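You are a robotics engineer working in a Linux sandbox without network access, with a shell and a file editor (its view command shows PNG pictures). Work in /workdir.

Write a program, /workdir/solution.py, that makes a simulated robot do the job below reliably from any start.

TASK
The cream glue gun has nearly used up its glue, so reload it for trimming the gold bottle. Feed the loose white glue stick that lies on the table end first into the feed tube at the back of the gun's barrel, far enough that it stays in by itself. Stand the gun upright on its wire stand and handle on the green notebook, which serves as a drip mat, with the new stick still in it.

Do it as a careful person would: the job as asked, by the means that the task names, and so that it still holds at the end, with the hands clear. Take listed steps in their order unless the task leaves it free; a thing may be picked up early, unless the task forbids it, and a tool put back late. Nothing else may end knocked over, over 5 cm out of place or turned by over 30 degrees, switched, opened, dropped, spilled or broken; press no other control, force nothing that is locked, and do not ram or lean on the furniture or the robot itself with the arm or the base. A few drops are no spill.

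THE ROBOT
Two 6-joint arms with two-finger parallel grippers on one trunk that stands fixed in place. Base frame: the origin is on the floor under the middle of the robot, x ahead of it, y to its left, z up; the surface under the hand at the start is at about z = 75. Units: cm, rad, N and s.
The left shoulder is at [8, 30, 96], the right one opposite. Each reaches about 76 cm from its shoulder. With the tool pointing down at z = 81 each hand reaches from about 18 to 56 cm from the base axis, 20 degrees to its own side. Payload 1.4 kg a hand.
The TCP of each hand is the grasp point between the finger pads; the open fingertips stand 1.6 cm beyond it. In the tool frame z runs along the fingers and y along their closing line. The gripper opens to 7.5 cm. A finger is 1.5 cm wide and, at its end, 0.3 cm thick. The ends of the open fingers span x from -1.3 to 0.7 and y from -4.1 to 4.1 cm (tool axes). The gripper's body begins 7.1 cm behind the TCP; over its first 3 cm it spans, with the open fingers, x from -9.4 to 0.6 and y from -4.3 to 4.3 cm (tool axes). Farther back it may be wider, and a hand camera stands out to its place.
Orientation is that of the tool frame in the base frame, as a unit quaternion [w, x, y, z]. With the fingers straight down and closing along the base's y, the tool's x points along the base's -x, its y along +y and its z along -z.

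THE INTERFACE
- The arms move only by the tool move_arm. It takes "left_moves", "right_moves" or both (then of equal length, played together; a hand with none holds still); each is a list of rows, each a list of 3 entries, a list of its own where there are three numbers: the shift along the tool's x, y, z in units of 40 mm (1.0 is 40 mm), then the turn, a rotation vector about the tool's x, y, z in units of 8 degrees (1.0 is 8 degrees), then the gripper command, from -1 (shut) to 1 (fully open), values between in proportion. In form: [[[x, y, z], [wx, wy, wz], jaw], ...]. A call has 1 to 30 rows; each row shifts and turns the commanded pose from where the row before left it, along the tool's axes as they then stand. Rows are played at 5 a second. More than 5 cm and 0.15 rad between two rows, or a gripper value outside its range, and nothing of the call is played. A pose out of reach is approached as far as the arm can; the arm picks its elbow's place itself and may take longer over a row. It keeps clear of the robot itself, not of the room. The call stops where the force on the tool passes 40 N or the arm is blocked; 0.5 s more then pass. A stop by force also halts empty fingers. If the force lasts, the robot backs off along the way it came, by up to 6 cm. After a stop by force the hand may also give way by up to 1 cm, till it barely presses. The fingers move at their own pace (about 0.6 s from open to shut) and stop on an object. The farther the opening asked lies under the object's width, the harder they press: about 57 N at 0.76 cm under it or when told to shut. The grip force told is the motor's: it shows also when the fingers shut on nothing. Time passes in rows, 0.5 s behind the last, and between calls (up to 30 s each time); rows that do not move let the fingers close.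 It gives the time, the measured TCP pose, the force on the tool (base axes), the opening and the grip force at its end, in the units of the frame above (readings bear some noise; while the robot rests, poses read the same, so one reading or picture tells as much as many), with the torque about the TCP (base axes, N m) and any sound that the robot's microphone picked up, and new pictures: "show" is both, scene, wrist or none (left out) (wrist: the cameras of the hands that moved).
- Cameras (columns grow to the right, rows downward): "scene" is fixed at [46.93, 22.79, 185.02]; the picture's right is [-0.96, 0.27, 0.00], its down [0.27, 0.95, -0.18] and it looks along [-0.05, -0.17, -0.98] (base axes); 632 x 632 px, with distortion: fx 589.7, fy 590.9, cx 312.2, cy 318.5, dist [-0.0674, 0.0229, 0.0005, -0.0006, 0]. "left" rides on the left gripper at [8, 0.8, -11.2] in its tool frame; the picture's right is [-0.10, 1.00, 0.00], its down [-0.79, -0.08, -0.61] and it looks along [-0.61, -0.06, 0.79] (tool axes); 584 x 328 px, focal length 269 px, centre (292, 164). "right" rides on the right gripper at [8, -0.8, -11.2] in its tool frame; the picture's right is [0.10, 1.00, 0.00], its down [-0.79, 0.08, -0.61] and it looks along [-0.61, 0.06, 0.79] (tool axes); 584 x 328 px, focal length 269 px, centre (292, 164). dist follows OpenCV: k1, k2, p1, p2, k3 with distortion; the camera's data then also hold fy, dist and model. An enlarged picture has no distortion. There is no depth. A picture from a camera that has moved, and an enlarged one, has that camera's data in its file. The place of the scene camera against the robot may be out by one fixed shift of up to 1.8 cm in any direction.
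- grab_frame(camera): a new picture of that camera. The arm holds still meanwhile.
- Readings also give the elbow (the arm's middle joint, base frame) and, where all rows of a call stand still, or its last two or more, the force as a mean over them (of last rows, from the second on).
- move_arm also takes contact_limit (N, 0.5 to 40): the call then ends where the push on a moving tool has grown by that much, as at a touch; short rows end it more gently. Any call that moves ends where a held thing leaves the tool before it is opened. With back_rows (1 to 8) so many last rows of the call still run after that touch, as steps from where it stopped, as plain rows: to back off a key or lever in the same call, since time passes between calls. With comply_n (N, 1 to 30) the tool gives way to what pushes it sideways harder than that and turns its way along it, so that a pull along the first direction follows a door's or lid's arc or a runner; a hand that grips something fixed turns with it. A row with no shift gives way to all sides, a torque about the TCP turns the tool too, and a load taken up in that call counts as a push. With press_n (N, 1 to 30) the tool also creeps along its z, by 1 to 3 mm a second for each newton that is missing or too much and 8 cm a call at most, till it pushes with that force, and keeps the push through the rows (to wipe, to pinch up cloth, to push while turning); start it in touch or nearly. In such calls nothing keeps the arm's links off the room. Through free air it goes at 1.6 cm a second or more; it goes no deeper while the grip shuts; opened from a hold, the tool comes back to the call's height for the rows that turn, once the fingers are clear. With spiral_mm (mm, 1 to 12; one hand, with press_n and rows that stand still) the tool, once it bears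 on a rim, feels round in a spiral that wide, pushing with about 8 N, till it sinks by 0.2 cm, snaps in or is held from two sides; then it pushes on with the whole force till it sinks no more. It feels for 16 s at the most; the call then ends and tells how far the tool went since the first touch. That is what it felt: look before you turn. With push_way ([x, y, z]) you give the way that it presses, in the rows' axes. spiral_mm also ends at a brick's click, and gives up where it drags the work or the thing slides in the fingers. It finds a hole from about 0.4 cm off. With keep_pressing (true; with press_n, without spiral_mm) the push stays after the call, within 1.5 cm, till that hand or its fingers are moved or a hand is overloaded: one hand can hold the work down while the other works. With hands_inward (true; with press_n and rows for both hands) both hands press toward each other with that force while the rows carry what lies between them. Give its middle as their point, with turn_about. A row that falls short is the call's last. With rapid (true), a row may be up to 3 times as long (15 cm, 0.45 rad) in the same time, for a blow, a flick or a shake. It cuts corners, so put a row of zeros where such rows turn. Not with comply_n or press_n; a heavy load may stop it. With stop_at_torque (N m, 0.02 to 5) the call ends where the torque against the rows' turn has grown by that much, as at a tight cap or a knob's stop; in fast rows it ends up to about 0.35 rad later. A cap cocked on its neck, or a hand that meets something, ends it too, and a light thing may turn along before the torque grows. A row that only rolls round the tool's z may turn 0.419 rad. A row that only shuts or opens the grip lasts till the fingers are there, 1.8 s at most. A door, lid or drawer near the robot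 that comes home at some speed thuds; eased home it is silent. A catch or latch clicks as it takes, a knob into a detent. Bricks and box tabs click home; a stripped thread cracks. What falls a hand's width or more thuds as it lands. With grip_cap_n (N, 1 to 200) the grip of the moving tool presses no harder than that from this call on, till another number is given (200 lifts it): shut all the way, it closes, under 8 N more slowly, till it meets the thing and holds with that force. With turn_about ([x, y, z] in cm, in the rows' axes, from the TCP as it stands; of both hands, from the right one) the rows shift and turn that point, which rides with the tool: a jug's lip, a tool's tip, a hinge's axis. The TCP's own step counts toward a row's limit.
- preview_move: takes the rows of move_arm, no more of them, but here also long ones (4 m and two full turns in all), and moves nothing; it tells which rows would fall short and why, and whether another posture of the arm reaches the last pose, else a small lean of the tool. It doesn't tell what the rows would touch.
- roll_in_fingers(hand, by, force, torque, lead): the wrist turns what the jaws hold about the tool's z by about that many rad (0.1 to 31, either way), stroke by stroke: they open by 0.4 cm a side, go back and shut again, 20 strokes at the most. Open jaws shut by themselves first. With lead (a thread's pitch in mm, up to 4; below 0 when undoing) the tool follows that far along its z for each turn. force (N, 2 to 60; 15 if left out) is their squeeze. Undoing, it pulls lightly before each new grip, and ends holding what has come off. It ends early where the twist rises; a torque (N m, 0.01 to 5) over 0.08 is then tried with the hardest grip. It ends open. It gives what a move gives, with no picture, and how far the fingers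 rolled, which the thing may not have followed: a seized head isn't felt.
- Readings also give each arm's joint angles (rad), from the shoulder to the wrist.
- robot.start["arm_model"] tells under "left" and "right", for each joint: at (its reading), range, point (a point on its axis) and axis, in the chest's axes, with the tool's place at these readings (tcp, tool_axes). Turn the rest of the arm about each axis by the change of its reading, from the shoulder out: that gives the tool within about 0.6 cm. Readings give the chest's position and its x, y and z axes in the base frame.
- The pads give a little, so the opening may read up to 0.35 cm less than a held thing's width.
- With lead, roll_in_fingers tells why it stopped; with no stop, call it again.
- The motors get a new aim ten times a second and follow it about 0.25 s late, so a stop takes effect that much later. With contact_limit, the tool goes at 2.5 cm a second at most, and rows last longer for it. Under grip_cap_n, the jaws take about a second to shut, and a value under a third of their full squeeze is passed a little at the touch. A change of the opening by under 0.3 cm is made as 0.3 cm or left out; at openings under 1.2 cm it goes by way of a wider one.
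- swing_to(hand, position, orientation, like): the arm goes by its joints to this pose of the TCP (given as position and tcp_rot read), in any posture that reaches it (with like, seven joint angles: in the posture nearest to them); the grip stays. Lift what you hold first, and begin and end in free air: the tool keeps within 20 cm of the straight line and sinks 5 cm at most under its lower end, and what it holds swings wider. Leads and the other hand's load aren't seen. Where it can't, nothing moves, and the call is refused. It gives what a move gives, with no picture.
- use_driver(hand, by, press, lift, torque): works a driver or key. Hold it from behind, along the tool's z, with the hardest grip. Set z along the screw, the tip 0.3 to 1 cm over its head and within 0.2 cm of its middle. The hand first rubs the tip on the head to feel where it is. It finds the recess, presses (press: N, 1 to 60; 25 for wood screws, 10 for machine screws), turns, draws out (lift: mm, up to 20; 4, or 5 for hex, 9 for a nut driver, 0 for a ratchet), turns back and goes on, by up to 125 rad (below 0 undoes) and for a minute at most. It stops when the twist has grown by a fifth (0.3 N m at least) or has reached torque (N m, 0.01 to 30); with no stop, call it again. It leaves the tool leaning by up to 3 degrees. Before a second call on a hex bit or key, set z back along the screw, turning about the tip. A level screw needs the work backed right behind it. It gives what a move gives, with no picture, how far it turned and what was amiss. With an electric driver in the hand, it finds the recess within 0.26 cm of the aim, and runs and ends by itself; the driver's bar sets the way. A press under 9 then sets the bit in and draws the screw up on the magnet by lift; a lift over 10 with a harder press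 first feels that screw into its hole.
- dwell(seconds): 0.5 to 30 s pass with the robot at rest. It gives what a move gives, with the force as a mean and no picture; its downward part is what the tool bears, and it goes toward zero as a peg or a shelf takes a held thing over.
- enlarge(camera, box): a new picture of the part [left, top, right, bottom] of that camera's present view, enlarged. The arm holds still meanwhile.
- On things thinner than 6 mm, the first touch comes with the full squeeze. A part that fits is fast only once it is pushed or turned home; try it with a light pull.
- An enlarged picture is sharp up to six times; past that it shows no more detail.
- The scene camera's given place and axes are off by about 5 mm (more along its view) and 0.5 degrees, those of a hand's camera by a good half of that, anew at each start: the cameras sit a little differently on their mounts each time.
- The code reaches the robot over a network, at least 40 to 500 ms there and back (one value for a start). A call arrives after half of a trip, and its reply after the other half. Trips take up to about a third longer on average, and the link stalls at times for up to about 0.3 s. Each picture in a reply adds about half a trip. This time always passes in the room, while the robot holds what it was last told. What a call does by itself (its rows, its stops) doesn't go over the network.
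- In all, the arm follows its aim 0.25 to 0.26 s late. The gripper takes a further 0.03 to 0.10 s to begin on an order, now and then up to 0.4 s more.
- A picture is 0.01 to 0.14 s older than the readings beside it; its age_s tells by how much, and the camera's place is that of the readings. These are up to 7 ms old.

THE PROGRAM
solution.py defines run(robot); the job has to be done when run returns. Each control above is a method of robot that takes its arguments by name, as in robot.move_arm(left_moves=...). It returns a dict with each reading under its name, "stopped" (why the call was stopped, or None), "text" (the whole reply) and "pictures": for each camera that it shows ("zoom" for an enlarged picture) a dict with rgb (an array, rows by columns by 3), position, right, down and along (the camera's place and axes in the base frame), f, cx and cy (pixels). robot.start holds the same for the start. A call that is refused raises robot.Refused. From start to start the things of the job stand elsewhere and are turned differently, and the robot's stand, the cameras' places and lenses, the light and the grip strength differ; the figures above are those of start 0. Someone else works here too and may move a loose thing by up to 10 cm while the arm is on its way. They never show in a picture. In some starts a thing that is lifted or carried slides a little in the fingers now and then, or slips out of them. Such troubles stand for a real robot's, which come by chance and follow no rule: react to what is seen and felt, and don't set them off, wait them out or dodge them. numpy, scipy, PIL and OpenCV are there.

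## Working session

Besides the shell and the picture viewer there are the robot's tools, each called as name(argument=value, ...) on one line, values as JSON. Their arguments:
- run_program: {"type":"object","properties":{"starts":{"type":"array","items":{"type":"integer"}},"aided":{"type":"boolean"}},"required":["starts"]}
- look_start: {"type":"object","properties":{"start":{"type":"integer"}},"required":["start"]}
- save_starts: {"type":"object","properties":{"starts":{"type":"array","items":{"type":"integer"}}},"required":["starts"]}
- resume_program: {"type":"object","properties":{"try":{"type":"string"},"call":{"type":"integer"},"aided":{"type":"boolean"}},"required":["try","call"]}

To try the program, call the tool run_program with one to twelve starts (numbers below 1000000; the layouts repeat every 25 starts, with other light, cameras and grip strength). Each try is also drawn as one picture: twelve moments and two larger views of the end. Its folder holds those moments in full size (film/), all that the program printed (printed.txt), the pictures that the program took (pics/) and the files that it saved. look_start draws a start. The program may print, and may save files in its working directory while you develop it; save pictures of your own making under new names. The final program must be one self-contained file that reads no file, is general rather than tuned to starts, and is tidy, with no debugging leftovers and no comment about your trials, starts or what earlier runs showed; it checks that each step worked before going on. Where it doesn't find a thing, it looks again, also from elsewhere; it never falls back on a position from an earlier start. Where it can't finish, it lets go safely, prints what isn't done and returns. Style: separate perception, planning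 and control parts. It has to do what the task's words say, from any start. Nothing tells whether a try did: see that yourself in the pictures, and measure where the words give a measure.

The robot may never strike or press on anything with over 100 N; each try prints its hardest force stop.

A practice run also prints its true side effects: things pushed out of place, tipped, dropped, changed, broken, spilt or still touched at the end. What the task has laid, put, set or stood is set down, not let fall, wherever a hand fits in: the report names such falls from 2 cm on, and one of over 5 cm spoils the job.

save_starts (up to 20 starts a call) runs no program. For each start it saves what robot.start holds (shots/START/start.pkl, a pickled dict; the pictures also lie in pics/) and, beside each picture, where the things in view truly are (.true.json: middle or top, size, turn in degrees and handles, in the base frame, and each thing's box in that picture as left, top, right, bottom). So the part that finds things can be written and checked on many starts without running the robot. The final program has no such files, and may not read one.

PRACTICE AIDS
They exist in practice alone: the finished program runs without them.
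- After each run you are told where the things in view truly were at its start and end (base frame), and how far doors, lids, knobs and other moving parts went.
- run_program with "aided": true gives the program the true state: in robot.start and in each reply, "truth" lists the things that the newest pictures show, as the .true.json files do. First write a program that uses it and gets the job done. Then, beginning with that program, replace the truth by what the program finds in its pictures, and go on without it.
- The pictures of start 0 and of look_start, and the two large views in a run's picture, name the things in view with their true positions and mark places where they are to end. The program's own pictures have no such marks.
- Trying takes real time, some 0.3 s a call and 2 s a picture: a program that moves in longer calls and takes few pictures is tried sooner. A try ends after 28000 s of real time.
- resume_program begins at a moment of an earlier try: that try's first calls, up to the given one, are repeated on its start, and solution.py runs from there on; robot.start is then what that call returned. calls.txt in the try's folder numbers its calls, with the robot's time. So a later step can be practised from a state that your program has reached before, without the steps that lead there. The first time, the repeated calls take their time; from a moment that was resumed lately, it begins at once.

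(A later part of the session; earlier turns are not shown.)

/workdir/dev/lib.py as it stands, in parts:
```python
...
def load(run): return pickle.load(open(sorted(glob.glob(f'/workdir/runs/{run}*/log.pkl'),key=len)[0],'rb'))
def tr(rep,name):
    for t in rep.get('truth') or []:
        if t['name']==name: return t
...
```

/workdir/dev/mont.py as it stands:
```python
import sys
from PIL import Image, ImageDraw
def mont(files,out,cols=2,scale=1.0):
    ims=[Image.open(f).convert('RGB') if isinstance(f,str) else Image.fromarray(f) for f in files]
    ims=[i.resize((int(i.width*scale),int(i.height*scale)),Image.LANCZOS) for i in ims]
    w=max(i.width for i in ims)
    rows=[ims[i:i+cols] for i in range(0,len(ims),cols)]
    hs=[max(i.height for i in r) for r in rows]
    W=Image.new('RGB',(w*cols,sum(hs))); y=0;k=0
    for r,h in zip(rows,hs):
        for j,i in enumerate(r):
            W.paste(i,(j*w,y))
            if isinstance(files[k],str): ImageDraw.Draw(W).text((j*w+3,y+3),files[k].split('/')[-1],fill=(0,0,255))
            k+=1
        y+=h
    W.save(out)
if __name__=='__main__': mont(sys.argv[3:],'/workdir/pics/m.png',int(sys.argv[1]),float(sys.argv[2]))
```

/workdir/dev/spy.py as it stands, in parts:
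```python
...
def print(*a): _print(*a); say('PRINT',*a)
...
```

```bash
cd /workdir; cat src/d1_find.py src/d2_feed.py
```

```text
# ======================================================================================
# Perception: finding the things of the job
# ======================================================================================

WORK_AREA = np.array([[24.0, -60.0], [88.0, 62.0]])


class Colours:
    """How much each pixel looks like wood, something pale, something dark, or the green cover."""

    def __init__(self, picture):
        tone = tones(cv2.GaussianBlur(picture.rgb.astype(np.float32), (0, 0), 0.7))
        brown = (tone[..., 1] < -0.2) & (tone[..., 2] < tone[..., 1] - 0.12)
        off = tone - np.median(tone[brown] if brown.mean() > 0.02 else tone.reshape(-1, 3), axis=0)
        self.green = greenness(tone)
        self.wood = ramp(off[..., 1], 0.25, 0.15) * brown
        self.dark = ramp(off[..., 0], -0.1, -0.45)
        self.pale = (ramp(off[..., 1], 0.1, 0.25) * ramp(off[..., 2], 0.25, 0.45) * ramp(off[..., 0], -0.1, 0.15)
                     * (1 - self.green))


def sweep(picture, marks, turns, cell, count):
    """The `count` best places and turns on the table for a pattern of marks.

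    A mark is a colour map, points of the thing, and a weight for that colour being found there.
    """
    pad = int(np.ceil(max(np.abs(points).max() for _, points, _ in marks) * 1.5 / cell))
    xs, ys = (np.arange(low - pad * cell, high + pad * cell, cell) for low, high in WORK_AREA.T)
    ground = np.stack([*np.meshgrid(xs, ys, indexing="ij"), np.full((len(xs), len(ys)), TABLE_Z)], axis=-1)
    rows, columns = len(xs) - 2 * pad, len(ys) - 2 * pad
    scores = np.zeros((len(turns), rows, columns), np.float32)
    for image, points, weight in marks:
        levels = np.floor(points[:, 2])
        for level in np.unique(levels):
            layer = points[levels == level]
            plan = sample(image.astype(np.float32), picture.project(ground + EZ * layer[:, 2].mean()), outside=0)
            plan *= weight / len(points)
            for score, angle in zip(scores, turns):
                for i, j in np.round(layer @ turn(EZ * angle).T[:, :2] / cell).astype(int) + pad:
                    score += plan[i:i + rows, j:j + columns]
    best = scores.max(axis=0)
    found = []
    for _ in range(count):
        i, j = np.unravel_index(best.argmax(), best.shape)
        found.append(Pose.level(xs[i + pad], ys[j + pad], TABLE_Z, turns[scores[:, i, j].argmax()]))
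        best[max(i - pad // 2, 0):i + pad // 2, max(j - pad // 2, 0):j + pad // 2] = -np.inf
    return found


def beside(points, *shifts):
    return np.vstack([points + EX * shift for shift in shifts])


def gun_guesses(picture):
    colours = Colours(picture)
    spine = np.vstack([MOUTH + np.outer(np.arange(2, 14, 1.5), BORE), np.linspace([0, -6, 2], [0, -2.5, 5.3], 4)])
    black_bits = np.array([part.points.mean(axis=0) for part in (COLLAR, NOZZLE_SLEEVE, CORD_SLEEVE)])
    marks = [(colours.pale, beside(spine, -0.8, 0.8), 1.3), (colours.pale, beside(spine, -3.3, 3.3), -1.0),
             (ndimage.maximum_filter(colours.dark, 5), black_bits, 0.6)]
    return sweep(picture, marks, np.arange(0, 360, 5) * DEG, 0.4, 3)


def stick_guesses(picture):
    colours = Colours(picture)
    spine = np.outer(np.linspace(-4.4, 4.4, 9), EY) + EZ * STICK_RADIUS
    past_ends = np.outer([-6.6, -5.9, 5.9, 6.6], EY) + EZ * STICK_RADIUS
    marks = [(colours.pale, spine, 1.2), (colours.pale, beside(spine, -1.2, 1.2), -1.0), (colours.pale, past_ends, -0.6)]
    return [pose.shifted(EZ * STICK_RADIUS) for pose in sweep(picture, marks, np.arange(0, 180, 5) * DEG, 0.3, 4)]


def book_guesses(picture):
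    colours = Colours(picture)
    grid = steps_along([EX, EY], [1, 1], 1 / 4)
    rim = grid[np.abs(grid).max(axis=1) > 0.99]
    cover, border = (grid * [*(BOOK_HALF - 0.6), 0], rim * [*(BOOK_HALF + 0.8), 0])
    marks = [(colours.green - 2 * colours.wood, cover + EZ * BOOK_HEIGHT, 1.0),
             (colours.green - 0.1 * colours.wood, border + EZ * BOOK_HEIGHT, -1.5)]
    return [pose.shifted(EZ * BOOK_HEIGHT) for pose in sweep(picture, marks, np.arange(0, 180, 4) * DEG, 0.5, 1)]


def gun_from_above(picture, expected, reach=1.5, swing=0.0, lean=0.0, parts=GUN):
    """The gun in a picture from above: up to `reach` cm aside, `swing` rad turned, `lean` rad tilted."""
    fits = []
    for twist in steps_along([expected.R[:, 0], expected.R[:, 1], EZ], [lean, lean, swing], 8 * DEG):
        pose = expected.turned(twist, expected(GUN_HOLD))
        pose = slide_outline(parts, pose, picture, steps_along([EX, EY], [reach, reach], 0.35), 0.35)
        fits.append(fit_outline(parts, pose, [picture], [2, 2, 0, lean, lean, 0.2], (1, 0.7, 0.5, 0.25), GUN_HOLD))
    return max(fits, key=Fit.quality)


def gun_from_hand(picture, expected, reach, prior=None):
    """The gun in the picture of a hand's camera, whose axes may be some degrees off."""
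    fits = []
    for shift in steps_along([picture.pose.R[:, 2]], [0.6 * reach], 1.5):
        across = steps_along(picture.pose.R.T[:2], [reach, reach], 0.25)
        pose = slide_outline(GUN, expected.shifted(shift), picture, across, 0.25)
        fits.append(fit_outline(GUN, pose, [picture], [2] * 3 + [0.06] * 3, (1, 0.7, 0.5, 0.25), GUN_HOLD,
                                prior or expected))
    return max(fits, key=Fit.quality)


def lying_stick(picture, expected, reach=0.8, play=0.0):
    """The stick on the table, up to `reach` cm aside; `play` is how far the camera's height may be off."""
    shifts = steps_along([EX, EY], [reach, reach], 0.15)
    pose = slide_outline(STICK, expected, picture, shifts, 0.2)
    return fit_outline(STICK, pose, [picture], [1, 1, play, 0.04 * play, 0, 0.2], (0.9, 0.9, 0.6, 0.4, 0.25))


def lying_book(picture, expected):
    return fit_outline(BOOK, expected, [picture], [0.5, 0.5, 0, 0, 0, 0.05], (1.2, 0.8, 0.5))


def is_plain_rod(picture, stick):
    """Whether what lies there is pale and smooth all along, and ends where the stick would."""
    spine = np.outer(np.linspace(-4.3, 4.3, 60), EY)
    pixels = picture.project(stick(np.array([spine + EX * x for x in (-0.3, 0, 0.3)])))
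    roughness = np.median(np.abs(np.diff(tones(sample(picture.rgb, pixels))[..., 0], axis=1)))
    pale = Colours(picture).pale.astype(np.float32)
    beyond = sample(pale, picture.project(stick(np.outer([-6, 6], EY))))
    say('rod',roughness*100,sample(pale, pixels).mean(),beyond)
    return roughness < 0.035 and sample(pale, pixels).mean() > 0.6 and beyond.min() < 0.5


def depth_in_tube(picture, gun):
    """How deep the stick sits in the gun, going by how far it stands out; None if it is not there.

    It shows as a band of one hue that differs from what lies on either side.
    """
    tube = gun @ TUBE
    lengths = np.arange(1.0, 2 * STICK_HALF, 0.05)
    blurred = cv2.GaussianBlur(picture.rgb.astype(np.float32), (0, 0), 0.08 * picture.scale(tube.p))
    hues = tones(blurred) * np.float32([0.25, 1, 1])
    across = unit(np.cross(tube.R[:, 1], tube.p - picture.pose.p))

    def apart(a, b):
        return np.linalg.norm(a - b, axis=1)

    bands = []
    for aside, slant in product((-0.15, 0, 0.15), np.arange(-0.1, 0.11, 0.02)):
        spine = tube(np.outer(-lengths, EY)) + np.outer(aside + slant * lengths, across)
        left, *inner, right = (sample(hues, picture.project(spine + x * across)) for x in (-0.8, -0.3, 0, 0.3, 0.8))
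        own = np.median(inner, axis=0)
        contrast = np.minimum(apart(left, inner[0]), apart(right, inner[2])) - 0.5 * apart(inner[0], inner[2])
        bands.append(ramp(contrast, 0.02, 0.07) * ramp(apart(own, np.median(own[lengths < 4], axis=0)), 0.3, 0.15))
    band = max(bands, key=np.sum)
    end_face = 0.2      # the band seems longer by what shows of it
    depth = 2 * STICK_HALF + end_face - lengths[np.cumsum(band - 0.5).argmax()]
    say('stick_depth',band[lengths < 5.5].mean(),depth,tdepth())
    return depth if band[lengths < 5.5].mean() > 0.5 else None


def green_match(picture, book):
    """Near 1 where the cover's green fills this outline, as far as it shows, and lies nowhere round it."""
    colours = Colours(picture)
    spots = steps_along([EX, EY], BOOK_HALF + 3, 0.4)
    room = (BOOK_HALF - np.abs(spots[:, :2])).min(axis=1)
    green, wood = (sample(image.astype(np.float32), picture.project(book(spots)), outside=0)
                   for image in (colours.green, colours.wood))
    right = green[room > 0].sum()
    return right / (right + green[room < -0.8].sum() + wood[room > 0.8].sum() + 10)


class FeedGauge:
    """Measures the held stick against the feed tube, with the scene camera and the hand's camera.

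    Each camera sees the tube's collar and the stick at once, so neither's true place need be known.
    """

    def __init__(self, cameras, hand, gun, held):
        self.cameras, self.hand = cameras, hand
        self.gun = gun                  # as the scene camera has it
        self.held = held                # the stick in the tool's axes
        self.skew = Pose([0, 0, 0])     # takes the hand's readings to the scene camera's frame
        self.locked = False

    @property
    def tube(self):
        """The tube's mouth, in the frame of the hand's readings."""
        return self.skew.inverse() @ self.gun @ TUBE

    @property
    def way(self):
        return self.tube.R[:, 1]

    @property
    def tip(self):
        """The stick's tip now, in the tube's axes: aside, deep, up."""
        return (self.tube.inverse() @ self.hand.pose @ self.held)(STICK_TIP)

    def measure(self, with_stick=True):
        """Takes new pictures; tells whether they showed the collar and, if asked for, the stick."""
        scene = self.cameras.close_up("scene", self.gun(MOUTH), 5)
        landmarks = self.tube([EY, -5 * EY, -13.5 * EZ])
        wrist = self.cameras.close_up(self.hand.side, landmarks, 1.5 if self.locked else 3)
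        self.locked = any(self._fit_tube(scene, wrist, search)
                          and (not with_stick or self._fit_stick(scene, wrist.moved(self.skew), search))
                          for search in ((False, True) if self.locked else (True,)))
        return self.locked

    def _fit_tube(self, scene, wrist, search):
        gun = gun_from_above(scene, self.gun, 3.0 if search else 1.2).pose
        collar = fit_outline([COLLAR], gun, [scene], [0.3, 0.3, 0, 0, 0, 0], (0.8, 0.4, 0.2))
        seen = gun_from_hand(wrist, self.skew.inverse() @ collar.pose, 3.5 if search else 1.0, collar.pose)
        near_collar = fit_outline([COLLAR], seen.pose, [wrist], [0.1] * 3 + [0] * 3, (0.2, 0.12))
        say('gauge',search,[round(q,2) for q in(seen.quality(),collar.quality(), near_collar.quality())])
        if min(seen.quality(), collar.quality(), near_collar.quality()) < 0.5:
            return False
        self.gun, self.skew = collar.pose, collar.pose @ near_collar.pose.inverse()
        return True

    def _fit_stick(self, scene, wrist, search):
        tool = self.skew @ self.hand.pose
        stick = tool @ self.held
        if search:
            stick = slide_outline(STICK, stick, wrist, steps_along(stick.R.T, [0.6, 2.0, 0.8], 0.12), 0.12)
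            stick = fit_outline(STICK, stick, [wrist], [0.3, 0.3, 0.3, 0.07, 0, 0.03], (0.3, 0.2)).pose
        sight = unit(stick(STICK_TIP) - wrist.pose.p)
        stick = slide_outline(STICK, stick, scene, steps_along([sight], [1.2 if search else 0.3], 0.06), 0.06)
        tip_shows = (self.gun.inverse()(stick(STICK_TIP)) - MOUTH) @ BORE < -0.4
        freedom = [0.3, 0.3 * tip_shows, 0.3, 0.07, 0, 0.07]
        fit = fit_outline(STICK, stick, [scene, wrist], freedom, (0.25, 0.2, 0.15), STICK_TIP)
        say('gauge stick',search,fit.quality(0), fit.quality(1))
        if min(fit.quality(0), fit.quality(1)) < 0.35:
            return False
        self.held = tool.inverse() @ fit.pose
        return True


class Eyes:
    """Finds the things of the job, and looks again where one does not show."""

    def __init__(self, cameras):
        self.cameras = cameras
        self.gun_shape = GUN

    def _search(self, name, guesses, confirm):
        for camera in self.cameras.viewpoints():
            for guess in guesses(self.cameras.whole(camera)):
                pose = confirm(guess, camera)
                if pose is not None:
                    return pose
        raise Trouble(f"the {name} is nowhere to be seen")

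    def find_gun(self):
        def ranked(picture):
            fits = [gun_from_above(picture, guess, parts=self.gun_shape) for guess in gun_guesses(picture)]
            return [fit.pose for fit in sorted(fits, key=Fit.quality, reverse=True)[:2]]

        return self._search("standing glue gun", ranked, self.gun_at)

    def find_stick(self):
        return self._search("glue stick", stick_guesses, self.stick_at)

    def find_book(self):
        return self._search("notebook", book_guesses, self.book_at)

    def gun_at(self, expected, camera="scene"):
        """The free-standing gun, if it is about there."""
        picture = self.cameras.close_up(camera, expected(GUN_ENDS), 4)
        fit = gun_from_above(picture, expected, 2.0, 8 * DEG, parts=self.gun_shape)
        say('gun_at',fit.quality(),fit.quality(part=0))
        return fit.pose if fit.quality() > 0.35 and fit.quality(part=GUN.index(COLLAR)) > 0.4 else None

    def stick_at(self, expected, camera="scene"):
        """The lying stick, if it is about there."""
        near = camera != "scene"
        picture = self.cameras.close_up(camera, expected([STICK_TIP, -STICK_TIP]), 3.5)
        fit = lying_stick(picture, expected, 3.0 if near else 1.0, 1.0 if near else 0.0)
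        say('stick_at',camera,fit.quality(),fit.pose.p,fit.pose.yaw/DEG)
        return fit.pose if fit.quality() > 0.55 and is_plain_rod(picture, fit.pose) else None

    def book_at(self, expected, camera="scene"):
        """The notebook, if it is about there."""
        picture = self.cameras.close_up(camera, expected(BOOK[0].points), 3)
        fit = lying_book(picture, expected)
        say('book_at',fit.quality(),fit.pose.p,fit.pose.yaw/DEG,green_match(picture, fit.pose))
        return fit.pose if fit.quality() > 0.2 and green_match(picture, fit.pose) > 0.93 else None

    def gun_ahead(self, side, expected, upright):
        """The standing gun as the hand in front of its nozzle sees it."""
        picture = self.cameras.close_up(side, expected([MOUTH + EZ, FEET[0], FEET[1], NOZZLE]), 3)
        fit = gun_from_hand(picture, expected, 3.0, upright)
        say('gun_ahead',fit.quality(),fit.pose(GUN_HOLD)-upright(GUN_HOLD),turn_vector(fit.pose.R)/DEG)
        return fit.pose if fit.quality() > 0.3 else None

    def held_gun(self, expected):
        """The gun in the hand, from above."""
        picture = self.cameras.close_up("scene", expected(GUN_ENDS[:2]), 8)
        parts = self.gun_shape + [HOLDING_HAND]
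        fit = gun_from_above(picture, expected, 3.0, 0, 3.9 * DEG, parts)
        if fit.quality() < 0.6:
            fit = gun_from_above(picture, expected, 4.0, 8 * DEG, 12.1 * DEG, parts)
        say('held_gun',fit.quality(),fit.pose([0,2.33,6.4]),fit.pose.yaw/DEG,fit.pose.tilt/DEG,fit.pose.R[2,:2]/DEG,gt())
        return fit.pose if fit.quality() > 0.42 else None

    def stick_depth(self, gun):
        """How deep the stick sits in the gun, if it does; from now on the gun is looked for like that."""
        picture = self.cameras.close_up("scene", (gun @ TUBE)([[0, 0, 0], -2 * STICK_TIP]), 3)
        gun = fit_outline([COLLAR], gun, [picture], [0.3, 0.3, 0, 0, 0, 0], (0.4, 0.2)).pose
        depth = depth_in_tube(picture, gun)
        self.gun_shape = GUN if depth is None else GUN + [fed_stick(depth)]
        return depth
```

```bash
cd /workdir; cat src/e_arm.py src/f_plan.py; cat dev/ev.py; ls dev runs
```

```text
# ======================================================================================
# Planning: what an arm can reach
# ======================================================================================

class ArmModel:
    """Kinematics of one arm: base yaw, three pitch joints, wrist yaw and roll."""

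    LEAST_BEND = 0.25

    def __init__(self, model, chest):
        used = np.linalg.norm(model["axis"], axis=1) > 0.5
        self.rest = np.array(model["at"])[used]
        self.limits = np.array(model["range"])[used]
        self.points = chest(np.array(model["point"])[used])
        self.axes = unit(np.array(model["axis"])[used]) @ chest.R.T
        self.tool = chest @ Pose(model["tcp"], Rotation.from_matrix(np.array(model["tool_axes"]).T).as_matrix())
        wrist = self.points[5] + self.axes[5] * ((self.points[4] - self.points[5]) @ self.axes[5])
        self.wrist_in_tool = self.tool.inverse()(wrist)
        ahead = np.cross(self.axes[1], EZ)
        self.rest_bearing = np.arctan2(ahead[1], ahead[0])
        flat = np.array([[(p - self.points[0]) @ ahead, p[2]] for p in (*self.points[1:4], wrist)])
        links = np.diff(flat, axis=0)
        self.shoulder = flat[0]
        self.lengths = np.linalg.norm(links, axis=1)
        self.rest_slopes = np.arctan2(links[:, 0], links[:, 1])
        self.rest_slopes[1:] %= 2 * np.pi
        straight = self.rest[2] - (self.rest_slopes[1] - self.rest_slopes[0])
        self.limits[2, 0] = straight + self.LEAST_BEND

    def forward(self, joints):
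        """The tool's pose, and a point and the direction of each joint's axis."""
        motion, points, axes = Pose([0, 0, 0]), [], []
        for point, axis, change in zip(self.points, self.axes, joints - self.rest):
            points.append(motion(point))
            axes.append(motion.R @ axis)
            motion = motion @ Pose([0, 0, 0]).turned(axis * change, point)
        return motion @ self.tool, np.array(points), np.array(axes)

    def inverse(self, pose):
        """The joint angles for this pose; for one too far off, those of the stretched arm."""
        wrist, pointing = pose(self.wrist_in_tool), pose.R[:, 2]
        out = (wrist - self.points[0]) * [1, 1, 0]
        last_slope = np.pi - np.arctan2(pointing @ unit(out), -pointing[2])
        span = (np.array([np.linalg.norm(out), wrist[2]]) - self.shoulder
                - self.lengths[2] * np.array([np.sin(last_slope), np.cos(last_slope)]))
        upper, lower = self.lengths[:2]
        bend = np.arccos(np.clip((span @ span - upper ** 2 - lower ** 2) / (2 * upper * lower), -1, 1))
        slope = np.arctan2(*span) - np.arctan2(lower * np.sin(bend), upper + lower * np.cos(bend))
        joints = self.rest.copy()
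        joints[0] += (np.arctan2(out[1], out[0]) - self.rest_bearing) * self.axes[0, 2]
        joints[1:4] += np.diff(np.array([slope, slope + bend, last_slope]) - self.rest_slopes, prepend=0)
        for joint, column in ((4, 2), (5, 0)):
            reached, _, axes = self.forward(joints)
            axis, have, want = axes[joint], reached.R[:, column], pose.R[:, column]
            joints[joint] += np.arctan2(np.cross(have, want) @ axis, have @ want - (have @ axis) * (want @ axis))
        return joints

    def margin(self, *poses):
        """The least room that any joint has left at these poses (below 0: out of reach)."""
        joints = np.array([self.inverse(pose) for pose in poses])
        return min((joints - self.limits[:, 0]).min(), (self.limits[:, 1] - joints).min())

    def limited(self, joints):
        return np.clip(joints, self.limits[:, 0], self.limits[:, 1])

    def in_reach(self, pose):
        """This pose, drawn toward the shoulder or pushed away from it as far as the joints need."""
        inward = unit((self.points[0] - pose(self.wrist_in_tool)) * [1, 1, 0])
        options = [pose.shifted(inward * shift) for shift in sorted(np.arange(-10, 25, 0.5), key=abs)]
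        return next((option for option in options if self.margin(option) > 0.1), pose)

    def jacobian(self, joints, point):
        """How a point that rides with the tool, and the tool's axes, move with each joint."""
        _, points, axes = self.forward(joints)
        return np.vstack([np.cross(axes, point - points).T, axes.T])

    def route(self, start, goal):
        """Poses from start to goal: the straight way if that is in reach, else the way by the joints."""
        shares = np.linspace(0, 1, 13)[1:]
        straight = [start.toward(goal, share) for share in shares]
        steps = np.diff([self.inverse(pose) for pose in [start] + straight], axis=0)
        if self.margin(*straight) > min(0.02, self.margin(start, goal) - 0.01) and np.abs(steps).max() < 0.6:
            return [goal]
        first, last = self.inverse(start), self.inverse(goal)
        return [self.forward(first + share * (last - first))[0] for share in shares[:-1]] + [goal]


# ======================================================================================
# Planning: grasps and places
# ======================================================================================

def best(options, what):
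    """The choice with the highest score among (score, choice) pairs."""
    if not options:
        raise Trouble(f"{what} is out of reach")
    return max(options, key=lambda option: option[0])[1]


def lookout(arm, home, place):
    """Poses high over the table: 0 is well out of the scene camera's way, the others look at the table."""
    outward = EY * np.sign(home.p[1])
    ahead, aside = ((-8, 14), (-2, -2), (4, -18), (8, 2))[place]
    return arm.in_reach(home.shifted(EX * ahead + outward * aside + EZ * 16).turned(-EY * (0.8 if place else 0.3)))


def held_stick(lean):
    """The stick in the tool's axes, with the fingers leaning toward its tip."""
    along = np.array([np.cos(lean), 0, np.sin(lean)])
    return Pose([0, 0, 1.1], np.column_stack([EY, along, np.cross(EY, along)]))


@dataclass
class StickGrasp:
    heading: float      # of the end that will go in
    roll: float
    held: Pose

    def tool(self, stick):
        yaw = self.heading + wrapped(stick.yaw - self.heading, np.pi)
        return Pose(stick.p, turn(EZ * yaw) @ turn(EY * self.roll)) @ self.held.inverse()


def plan_stick_grasp(arm, stick, gun, obstacles, opening):
    """A grasp across the stick's middle that leaves one end free and in the hand camera's view."""
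    hand = np.vstack([gripper_points(opening), CAMERA_POINTS])
    options = []
    for end, roll, lean in product((0, np.pi), range(-24, 25, 6), (28, 20, 12)):
        grasp = StickGrasp(stick.yaw + end, roll * DEG, held_stick(lean * DEG))
        tool = grasp.tool(stick)
        reach = arm.margin(tool.shifted(-EZ), tool.shifted(5 * EZ))
        swept = gun.inverse()(np.vstack([tool(hand) + EZ * height for height in (0, 2, 4)]))
        room = min(part.clearance(swept) for part in obstacles)
        if reach > 0.03 and room > 0:
            options.append((6 * min(reach, 0.3) + 1.5 * min(room, 2.5) - 0.04 * abs(roll) + 0.06 * lean
                            - 0.03 * tool(arm.wrist_in_tool)[0], grasp))
    return best(options, "the glue stick")


def feed_pose(tube, held, roll, tip):
    """The tool with the stick along the bore and its tip at this place (tube axes)."""
    return tube @ Pose(np.asarray(tip) - STICK_TIP, turn(EY * roll)) @ held.inverse()


def plan_feed_roll(arm, tube, held):
    """How far the feeding hand is rolled round the bore, so that its camera looks on from the side."""
    options = []
    for roll in np.array([-75, -65, -55, 55, 65, 75]) * DEG:
        reach = arm.margin(*(feed_pose(tube, held, roll, EY * depth) for depth in (-3, 7)))
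        toward_robot = (tube.R @ turn(EY * roll))[0, 2] < 0
        if reach > 0.1:
            options.append((min(reach, 0.4) + toward_robot - 0.2 * abs(abs(roll) - 65 * DEG), roll))
    return best(options, "the feed tube")


def plan_gun_swing(arm, gun):
    """The least angle off the gun's plane at which the hand reaches it; the gun turns by that when gripped."""
    options = []
    for swing in np.arange(-30, 31, 2) * DEG:
        reach = arm.margin(gun @ GUN_GRIP.turned(EZ * swing))
        if reach > 0.08:
            options.append((min(reach, 0.3) - 0.8 * abs(swing), swing))
    return best(options, "the glue gun")


def room_on_book(book, points):
    """How far inside the notebook's edge the outermost of these points lies."""
    return (BOOK_HALF - np.abs(book.inverse()(np.atleast_2d(points))[:, :2])).min()


def plan_stand(arm, book, heading):
    """Where the gun is to stand: feet well on the notebook, nozzle over it, the hand on the robot's side."""
    options = []
    for yaw, middle in product(np.arange(0, 360, 4) * DEG, (1.6, 2.4, 3.2, 3.9)):
        gun = book @ Pose.level(0, 0, 0, yaw) @ Pose(-EY * middle)
        feet, nozzle = room_on_book(book, gun(FEET)), room_on_book(book, gun(NOZZLE))
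        if feet < 1.0 or gun.R[0, 1] > -0.3:
            continue
        tool = gun @ GUN_GRIP
        reach = arm.margin(tool.shifted(-2 * EZ), tool.shifted(9 * EZ).turned(-0.2 * gun.R[:, 0]))
        if reach > 0.03:
            options.append((min(feet, 2.2) + 0.7 * min(nozzle, 1.3) + 6 * min(reach, 0.3)
                            - 0.2 * abs(wrapped(gun.yaw - heading)), gun))
    return best(options, "the notebook")


from lib import *
import os
def ev(d):
    L=pickle.load(open(d+'/log.pkl','rb'))
    first={};last={}
    for n,r in L:
        for t in r.get('truth') or []:
            first.setdefault(t['name'],t); last[t['name']]=t
    log=open(d+'/log.txt').read().split('\n'); pr=open(d+'/printed.txt').read().strip().replace('\n',' | ')
    T=[r['time_s'] for n,r in L if 'time_s' in r][-1]
    out=f"{os.path.basename(d)} {len(L)}c {T:.0f}s"
    if 'glue gun' in last:
        g,b,s,tb=(last[k] for k in('glue gun','notebook','glue stick','glue gun feed tube'))
        ds=[9-np.linalg.norm(np.array(tr(r,'glue stick')['centre'])-np.array(tr(r,'glue gun feed tube')['top'])) for n,r in L[-25:] if tr(r,'glue stick') and tr(r,'glue gun feed tube')]
        gun=Pose.level(*g['centre'][:2],g['centre'][2]-6.4,(g['yaw']+90)*DEG)@Pose([0,-2.33,0])
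        book=Pose.level(*b['centre'],(b['yaw']+(90 if b['size'][0]>b['size'][1] else 0))*DEG)
        out+=f" depth {np.mean(ds) if ds[-1]>-100 else 99:.2f} tilt {g['tilt']} z {g['centre'][2]} feet {room_on_book(book,gun(FEET)):.1f} noz {room_on_book(book,gun(NOZZLE)):.1f} yaw {g['yaw']+90:.0f} stand {last['wire stand']['now']}"
        mv=[]
        for k in first:
            if 'centre' in first[k] and not any(w in k for w in('glue gun','wire stand','heat switch','loaded')) and k!='glue stick':
                dd=np.linalg.norm(np.array(first[k]['centre'])-last[k]['centre'])
                ck=[c for c in first[k] if 'corner' in c]
                if ck:
                    ang=lambda t:np.arctan2(*(np.array(t[ck[0]])[[2,3]].mean(0)-np.array(t[ck[0]])[[0,1]].mean(0))[1::-1])/DEG
                    da=wrapped(ang(last[k])-ang(first[k]),360)
                else: da=wrapped(last[k].get('yaw',0)-first[k].get('yaw',0),360)
                if dd>0.7 or abs(da)>4: mv.append(f"{k.split()[0][:6]}.{k.split()[-1][:6]} {dd:.1f}/{da:.0f}")
        out+=' moved: '+', '.join(mv)
    print(out+('\n     '+pr if pr else ''))
for a in sys.argv[1:]:
    for d in sorted(glob.glob(f'/workdir/runs/{a}*'),key=lambda d:int(d.split('start')[1])): ev(d)
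dev:
base.py
e1.py
e12.py
e13.py
e2.py
e3.py
e4.py
e5.py
e6.py
e7.py
e8.py
e9.py
ev.py
kin.py
lib.py
mk.sh
mont.py
none.py
spy.py
t1.py
t10.py
t11.py
t12.py
t13.py
t14.py
t15.py
t16.py
t17.py
t18.py
t19.py
t2.py
t20.py
t3.py
t30.py
t31.py
t32.py
t33.py
t34.py
t35.py
t4.py
t5.py
t6.py
t7.py
t8.py
t9.py

runs:
002_start0
003_start0
004_start0
005_start2
006_start0
006_start6
007_start1
007_start2
007_start4
007_start6
007_start7
007_start8
008_start2
008_start6
008_start8
009_start6
009_start8
010_start8
011_start0
011_start6
012_start1
012_start2
012_start3
012_start4
012_start5
012_start7
013_start5
014_start1
015_start1
015_start10
015_start11
015_start12
015_start3
015_start8
015_start9
```

```bash
cd /workdir; sed -i "s#def load(run): return pickle.load(open(glob.glob(f'/workdir/runs/{run}\*/log.pkl')\[0\],'rb'))#def load(run): return pickle.load(open(sorted(glob.glob(f'/workdir/runs/{run}*/log.pkl'),key=len)[0],'rb'))#" dev/lib.py; grep -n "def load" dev/lib.py; for s in 1 10 12 3; do echo == $s; grep -E "push|entered|stick_depth" runs/015_start$s/log.txt; done
```

```text
13:def load(run): return pickle.load(open(sorted(glob.glob(f'/workdir/runs/{run}*/log.pkl'),key=len)[0],'rb'))
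== 1
[58] entered? [-0.01  0.27  0.01] 0.34
[59] push 4.0 0.07 0.34 true 0.34 [-0.08  0.34  0.01]
[60] push 6.0 0.19 0.53 true 0.65 [-0.17  0.61  0.03]
[61] push 8.0 0.32 0.85 true 0.92 [-0.26  1.01  0.  ]
[62] push 10.0 0.61 1.46 true 1.59 [-0.48  1.7   0.01]
[63] push 10.95 0.81 2.26 true 2.31 [-0.54  2.54  0.03]
[66] push 10.92 0.78 3.09 true 3.12 [-0.1   3.09  0.06]
[69] push 9.82 0.78 3.83 true 3.84 [-0.15  3.83  0.14]
[77] stick_depth 1.0 4.3 4.28
[105] stick_depth 0.99 4.25 9.99
== 10
[56] entered? [-0.01  0.22 -0.04] 0.17
[57] push 4.0 0.05 0.27 true 0.25 [-0.02  0.27 -0.02]
[58] push 6.0 0.16 0.42 true 0.39 [-0.07  0.5   0.  ]
[59] push 8.0 0.14 0.57 true 0.61 [-0.09  0.73  0.04]
[60] push 10.0 0.16 0.73 true 0.75 [-0.13  0.97  0.04]
[61] push 12.0 0.64 1.37 true 1.47 [-0.23  1.69  0.1 ]
[62] push 12.78 0.64 2.01 true 2.14 [-0.22  2.36  0.1 ]
[65] push 13.59 0.66 2.67 true 2.81 [-0.2   2.67  0.06]
[68] push 14.31 0.86 3.57 true 3.67 [-0.18  3.57  0.  ]
[71] push 11.42 0.28 3.75 true 3.89 [-0.1   3.75 -0.05]
[72] push 10.87 0.05 3.8 true 3.89 [-0.04  3.77 -0.03]
[73] push 11.35 0.0 3.8 true 3.89 [-0.02  3.8  -0.03]
[74] push 12.04 -0.0 3.8 true 3.89 [-0.01  3.82 -0.04]
[75] push 12.76 0.0 3.8 true 3.8 [-0.03  3.85 -0.07]
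[76] push 13.46 -0.01 3.79 true 3.8 [-0.02  3.87 -0.06]
[77] push 14.21 -0.0 3.79 true 3.8 [-0.02  3.9  -0.03]
[78] push 14.95 -0.0 3.79 true 3.8 [-0.02  3.93 -0.02]
[79] push 15.69 -0.0 3.78 true 3.8 [-0.03  3.96 -0.02]
[80] push 16.46 -0.01 3.78 true 3.8 [-0.05  3.98 -0.01]
[81] push 17.24 -0.0 3.78 true 3.89 [-0.05  4.01 -0.  ]
[82] push 18.01 0.06 3.83 true 3.89 [-0.04  4.1   0.03]
[90] stick_depth 1.0 3.8 3.89
[119] stick_depth 0.99 4.15 3.78
== 12
[60] entered? [-0.02  0.39  0.03] 0.39
[61] push 4.0 0.04 0.43 true 0.39 [-0.03  0.43  0.03]
[62] push 6.0 0.16 0.59 true 0.61 [-0.07  0.67  0.01]
[63] push 8.0 0.31 0.89 true 0.89 [-0.14  1.05 -0.03]
[64] push 10.0 0.76 1.65 true 1.78 [-0.46  1.89 -0.06]
[65] push 10.21 0.7 2.35 true 2.45 [-0.47  2.59 -0.07]
[68] push 10.72 0.9 3.38 true 3.39 [-0.03  3.38  0.02]
[71] push 8.16 0.61 3.9 true 3.97 [-0.05  3.9   0.06]
[79] stick_depth 1.0 4.1 4.06
[108] stick_depth 0.97 3.75 4.01
== 3
[53] entered? [ 0.03  0.28 -0.  ] 0.34
[54] push 4.0 0.04 0.33 true 0.34 [0.02 0.33 0.02]
[55] push 6.0 0.11 0.44 true 0.47 [-0.06  0.52  0.04]
[56] push 8.0 0.21 0.64 true 0.7 [-0.15  0.8   0.04]
[57] push 10.0 0.37 1.01 true 1.06 [-0.19  1.25  0.05]
[58] push 12.0 0.66 1.67 true 1.73 [-0.41  1.99  0.11]
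[59] push 12.71 0.7 2.37 true 2.45 [-0.54  2.72  0.09]
[62] push 13.19 0.8 3.24 true 3.25 [-0.13  3.24 -0.01]
[65] push 11.57 0.64 3.85 true 3.83 [ 0.15  3.85 -0.16]
[73] stick_depth 1.0 4.0 3.83
[101] stick_depth 0.92 3.9 3.85
```

```bash
cd /workdir/dev; cat > t40.py <<'E'
from lib import *
L=load('015_start1')
for t in L[0][1]['truth']:
    if 'glue' in t['name'] or 'stand' in t['name']: print(t)
print()
for i in range(66,len(L)):
    n,r=L[i]
    a,b=tr(r,'glue stick'),[t for t in r.get('truth') or [] if 'loaded' in t['name']]
    tb=tr(r,'glue gun feed tube')
    print(i,n,r.get('time_s'),r.get('right_finger_gap'),a and a['centre'],a and tb and round(9-np.linalg.norm(np.array(a['centre'])-tb['top']),2),b and {k:v for k,v in b[0].items() if k in('centre','now','size')})
E
python3 t40.py; ls ../runs/015_start1
```

```text
{'name': 'glue stick', 'centre': [45.0, -27.0, 75.5], 'size': [1.1, 1.1, 10.0], 'yaw': 0.0, 'tilt': 90, 'foot_top_z': [74.9, 76.2]}
{'name': 'glue gun feed tube', 'top': [52.0, -6.2, 84.9], 'size': [1.3, 1.3], 'yaw': 0.0}
{'name': 'glue gun', 'centre': [52.0, -7.3, 81.4], 'size': [24.0, 3.6, 12.8], 'yaw': -90.0, 'tilt': 0, 'foot_top_z': [75.0, 87.8], 'handles': [[52.0, -13.4, 79.2]]}
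{'name': 'glue gun trigger', 'centre': [52.0, -8.4, 79.4], 'handles': [[52.0, -6.9, 78.6]], 'moves': 'slides', 'axis': [0.0, -0.86, 0.52], 'now': -0.0, 'shut_open': [0.0, 1.4]}
{'name': 'wire stand', 'centre': [52.0, -0.8, 76.0], 'handles': [[52.0, -0.9, 75.2]], 'moves': 'turns', 'axis': [1.0, 0.0, 0.0], 'pivot': [52.0, -0.6, 78.7], 'now': -0.0, 'shut_open': [0.0, 62.0]}

66 enlarge:right None None [51.9, -11.3, 88.0] 3.12 []
67 move_arm: 90.7 0.99 [51.9, -10.7, 87.6] 3.84 []
68 enlarge:scene None None [51.9, -10.7, 87.6] 3.84 []
69 enlarge:right None None [51.9, -10.7, 87.6] 3.84 []
70 move_arm: 94.1 0.99 [51.9, -10.4, 87.4] 4.2 []
71 move_arm: 96.2 0.99 [52.0, -10.3, 87.4] 4.28 []
72 move_arm: 98.2 0.99 [52.0, -10.3, 87.4] 4.28 []
73 move_arm: 99.9 3.0 [52.0, -10.3, 87.4] 4.28 []
74 move_arm: 101.8 3.0 [52.0, -10.3, 87.4] 4.28 []
75 move_arm: 103.5 3.0 [52.0, -10.3, 87.4] 4.28 []
76 enlarge:scene None None [52.0, -10.3, 87.4] 4.28 []
77 enlarge:scene None None [52.0, -10.3, 87.4] 4.28 []
78 move_arm: 108.0 3.0 [52.0, -10.3, 87.4] 4.28 []
79 grab_frame:scene None None [52.0, -10.3, 87.4] 4.28 []
80 enlarge:scene None None [52.0, -10.3, 87.4] 4.28 []
81 move_arm: 111.1 3.0 [51.7, -9.8, 92.6] 4.24 []
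82 move_arm: 113.6 3.0 [50.7, -9.4, 109.5] 4.19 []
83 move_arm: 118.9 3.0 [56.3, 35.2, 109.3] 4.19 []
84 move_arm: 121.2 3.0 [56.2, 35.1, 96.9] 4.27 []
85 enlarge:scene None None [56.2, 35.1, 96.9] 4.21 []
86 move_arm: 123.7 3.0 [57.6, 35.6, 92.4] 4.16 []
87 enlarge:scene None None [57.6, 35.6, 92.3] 4.21 []
88 enlarge:scene None None [57.6, 35.6, 92.3] 4.21 []
89 move_arm: 126.0 3.0 [57.6, 35.2, 91.7] 4.18 []
90 move_arm: 127.1 3.0 [57.7, 35.1, 91.1] 4.23 []
91 move_arm: 128.2 3.0 [57.8, 35.1, 90.2] 4.16 []
92 move_arm: 129.3 3.0 [57.8, 35.1, 89.7] 4.16 []
93 move_arm: 130.4 3.0 [57.7, 35.0, 89.0] 4.16 []
94 move_arm: 131.4 3.0 [57.8, 35.1, 88.8] 4.18 []
95 move_arm: 132.5 3.0 [58.0, 35.1, 88.8] 4.18 []
96 enlarge:scene None None [58.0, 35.1, 88.8] 4.18 []
97 enlarge:scene None None [58.0, 35.1, 88.8] 4.18 []
98 move_arm: 135.6 3.0 [57.9, 35.1, 88.8] 4.18 []
99 move_arm: 137.9 3.0 [57.9, 35.1, 88.7] 4.24 []
100 move_arm: 139.6 3.0 [1488.3, -792.7, -9997.4] -10209.78 []
101 move_arm: 142.3 3.0 [1488.3, -792.7, -9997.4] -10209.78 []
102 move_arm: 143.6 3.0 [1488.3, -792.7, -9997.4] -10209.78 []
103 move_arm: 146.3 3.0 [1488.3, -792.7, -9997.4] -10209.78 []
104 enlarge:scene None None [1488.3, -792.7, -9997.4] -10209.78 {'centre': [58.0, 35.1, 88.6], 'now': -1.78}
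105 enlarge:scene None None [1488.3, -792.7, -9997.4] -10209.78 {'centre': [58.0, 35.1, 88.6], 'now': -1.78}
106 grab_frame:scene None None [1488.3, -792.7, -9997.4] -10209.78 {'centre': [58.0, 35.1, 88.6], 'now': -1.78}
107 enlarge:scene None None [1488.3, -792.7, -9997.4] -10209.78 {'centre': [58.0, 35.1, 88.6], 'now': -1.78}
calls.txt
film
film.png
log.pkl
log.txt
pics
printed.txt
solution.py
```

```bash
cd /workdir/dev; grep -hE "gun_at|held_gun" ../runs/015_start11/log.txt; cat t35.py | head -40
```

```text
[5] gun_at 0.55 0.94
[18] held_gun 0.85 [56.35 -7.08 81.39] 0.88 1.28 [-1.27  0.16] ([57.0, -7.3, 81.4], 0.0, 0)
[21] held_gun 0.83 [56.26 -7.09 81.4 ] 1.06 1.02 [-1.    0.19] ([56.9, -7.3, 81.4], 0.0, 0)
[75] held_gun 0.69 [56.41 -6.96 81.45] 0.49 1.15 [-1.13  0.23] ([57.0, -7.2, 81.4], 0.0, 0)
[84] held_gun 0.58 [57.33 35.58 90.53] 142.54 5.2 [4.84 1.9 ] ([57.8, 34.3, 90.7], 142.0, 5)
[86] held_gun 0.45 [58.   35.81 86.38] 144.9 0.35 [ 0.31 -0.16] ([58.5, 34.5, 86.6], 144.0, 1)
[96] held_gun 0.45 [58.46 36.   82.72] 144.2 1.24 [-0.28 -1.21] ([59.0, 34.6, 82.7], 144.0, 1)
[104] gun_at 0.43 0.3
[106] gun_at 0.38 0.13
[107] gun_at 0.21 0.01
[111] gun_at 0.38 0.13
[112] gun_at 0.21 0.01
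[116] gun_at 0.38 0.13
[117] gun_at 0.21 0.01
[120] gun_at 0.15 0.04
[121] gun_at 0.12 0.0
[124] gun_at 0.12 0.21
[125] gun_at 0.21 0.25
[128] gun_at 0.24 0.0
[129] gun_at 0.14 0.04
[133] gun_at 0.24 0.0
[134] gun_at 0.15 0.01
[137] gun_at 0.13 0.11
[138] gun_at 0.08 0.0
[141] gun_at 0.13 0.25
[142] gun_at 0.07 0.0
[147] gun_at 0.43 0.31
[149] gun_at 0.38 0.13
[150] gun_at 0.21 0.01
[154] gun_at 0.38 0.13
[155] gun_at 0.21 0.01
[159] gun_at 0.38 0.13
[160] gun_at 0.16 0.09
[163] gun_at 0.15 0.0
[164] gun_at 0.11 0.41
[167] gun_at 0.2 0.01
[168] gun_at 0.1 0.66
[171] gun_at 0.24 0.0
[172] gun_at 0.12 0.0
[176] gun_at 0.23 0.0
[177] gun_at 0.16 0.01
[180] gun_at 0.12 0.12
[181] gun_at 0.08 0.0
[184] gun_at 0.23 0.03
[185] gun_at 0.16 0.47
[190] gun_at 0.43 0.3
[192] gun_at 0.38 0.13
[193] gun_at 0.21 0.01
[197] gun_at 0.38 0.13
[198] gun_at 0.22 0.01
[202] gun_at 0.38 0.14
[203] gun_at 0.21 0.01
[206] gun_at 0.12 0.31
[207] gun_at 0.07 0.0
[210] gun_at 0.1 0.68
[211] gun_at 0.2 0.26
[214] gun_at 0.23 0.0
[215] gun_at 0.09 0.1
[219] gun_at 0.24 0.0
[220] gun_at 0.15 0.02
[223] gun_at 0.14 0.11
[224] gun_at 0.14 0.04
[227] gun_at 0.23 0.03
[228] gun_at 0.14 0.71
[233] gun_at 0.43 0.31
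[235] gun_at 0.38 0.17
[236] gun_at 0.21 0.01
[240] gun_at 0.39 0.18
[241] gun_at 0.22 0.01
[245] gun_at 0.38 0.17
[246] gun_at 0.21 0.01
[249] gun_at 0.12 0.49
[250] gun_at 0.08 0.0
[253] gun_at 0.12 0.22
[254] gun_at 0.19 0.03
[257] gun_at 0.21 0.0
[258] gun_at 0.12 0.06
[262] gun_at 0.23 0.0
[263] gun_at 0.14 0.27
[266] gun_at 0.13 0.19
[267] gun_at 0.08 0.0
[270] gun_at 0.23 0.02
[271] gun_at 0.07 0.0
[276] gun_at 0.43 0.3
[278] gun_at 0.38 0.18
[279] gun_at 0.17 0.1
[283] gun_at 0.38 0.13
[284] gun_at 0.21 0.01
[288] gun_at 0.38 0.18
[289] gun_at 0.21 0.01
[292] gun_at 0.17 0.22
[293] gun_at 0.12 0.46
[296] gun_at 0.33 0.0
[297] gun_at 0.09 0.66
[300] gun_at 0.24 0.0
[301] gun_at 0.15 0.44
[305] gun_at 0.26 0.0
[306] gun_at 0.15 0.02
[309] gun_at 0.17 0.12
[310] gun_at 0.12 0.12
[313] gun_at 0.24 0.01
[314] gun_at 0.15 0.47
[319] gun_at 0.43 0.3
[321] gun_at 0.38 0.17
[322] gun_at 0.22 0.01
[326] gun_at 0.38 0.13
[327] gun_at 0.21 0.01
[331] gun_at 0.38 0.14
[332] gun_at 0.21 0.01
[335] gun_at 0.13 0.49
[336] gun_at 0.14 0.12
[339] gun_at 0.18 0.0
[340] gun_at 0.1 0.66
[343] gun_at 0.21 0.0
[344] gun_at 0.08 0.12
[348] gun_at 0.23 0.0
[349] gun_at 0.15 0.01
[352] gun_at 0.14 0.09
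[353] gun_at 0.09 0.0
[356] gun_at 0.23 0.02
[357] gun_at 0.16 0.71
[362] gun_at 0.43 0.31
[364] gun_at 0.38 0.13
[365] gun_at 0.21 0.01
[369] gun_at 0.39 0.13
[370] gun_at 0.16 0.09
[374] gun_at 0.38 0.18
[375] gun_at 0.16 0.08
[378] gun_at 0.15 0.09
[379] gun_at 0.15 0.12
[382] gun_at 0.22 0.0
[383] gun_at 0.1 0.67
[386] gun_at 0.24 0.0
[387] gun_at 0.15 0.01
[391] gun_at 0.26 0.0
[392] gun_at 0.15 0.02
[395] gun_at 0.14 0.1
[396] gun_at 0.08 0.0
[399] gun_at 0.23 0.01
[400] gun_at 0.15 0.71
[405] gun_at 0.43 0.3
[407] gun_at 0.38 0.18
[408] gun_at 0.21 0.01
[412] gun_at 0.38 0.18
[413] gun_at 0.18 0.07
[417] gun_at 0.38 0.17
[418] gun_at 0.16 0.08
[421] gun_at 0.13 0.42
[422] gun_at 0.14 0.08
[425] gun_at 0.15 0.06
[426] gun_at 0.23 0.28
[429] gun_at 0.2 0.0
[430] gun_at 0.14 0.0
[434] gun_at 0.22 0.06
[435] gun_at 0.15 0.02
[438] gun_at 0.18 0.04
[439] gun_at 0.13 0.11
[442] gun_at 0.23 0.02
[443] gun_at 0.09 0.0
from lib import *
L=load('015_start1')
for i in range(66,78):
    r=L[i][1]; print(i,L[i][0],round(9-np.linalg.norm(np.array(tr(r,'glue stick')['centre'])-tr(r,'glue gun feed tube')['top']),2),tr(r,'glue gun')['centre'],r.get('right_position'),r.get('right_finger_gap'))
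L=load('015_start11'); print([l for l in open('../runs/015_start11/log.txt') if 'held_gun' in l or 'book_at' in l])
pic=pic_at(L,104); g=tr(L[104][1],'glue gun'); gun=Pose.level(*g['centre'][:2],g['centre'][2]-6.4,(g['yaw']+90)*DEG)@Pose([0,-2.33,0])
parts=GUN+[fed_stick(3.9)]
f=gun_from_above(pic,gun,2.0,8*DEG,parts=parts); print(f.quality(),f.quality(part=0),f.pose.p,gun.p,f.pose.yaw/DEG,pic.pose.p)
show([pic.rgb,draw(pic,[(parts,f.pose)])],2,1.1)
```

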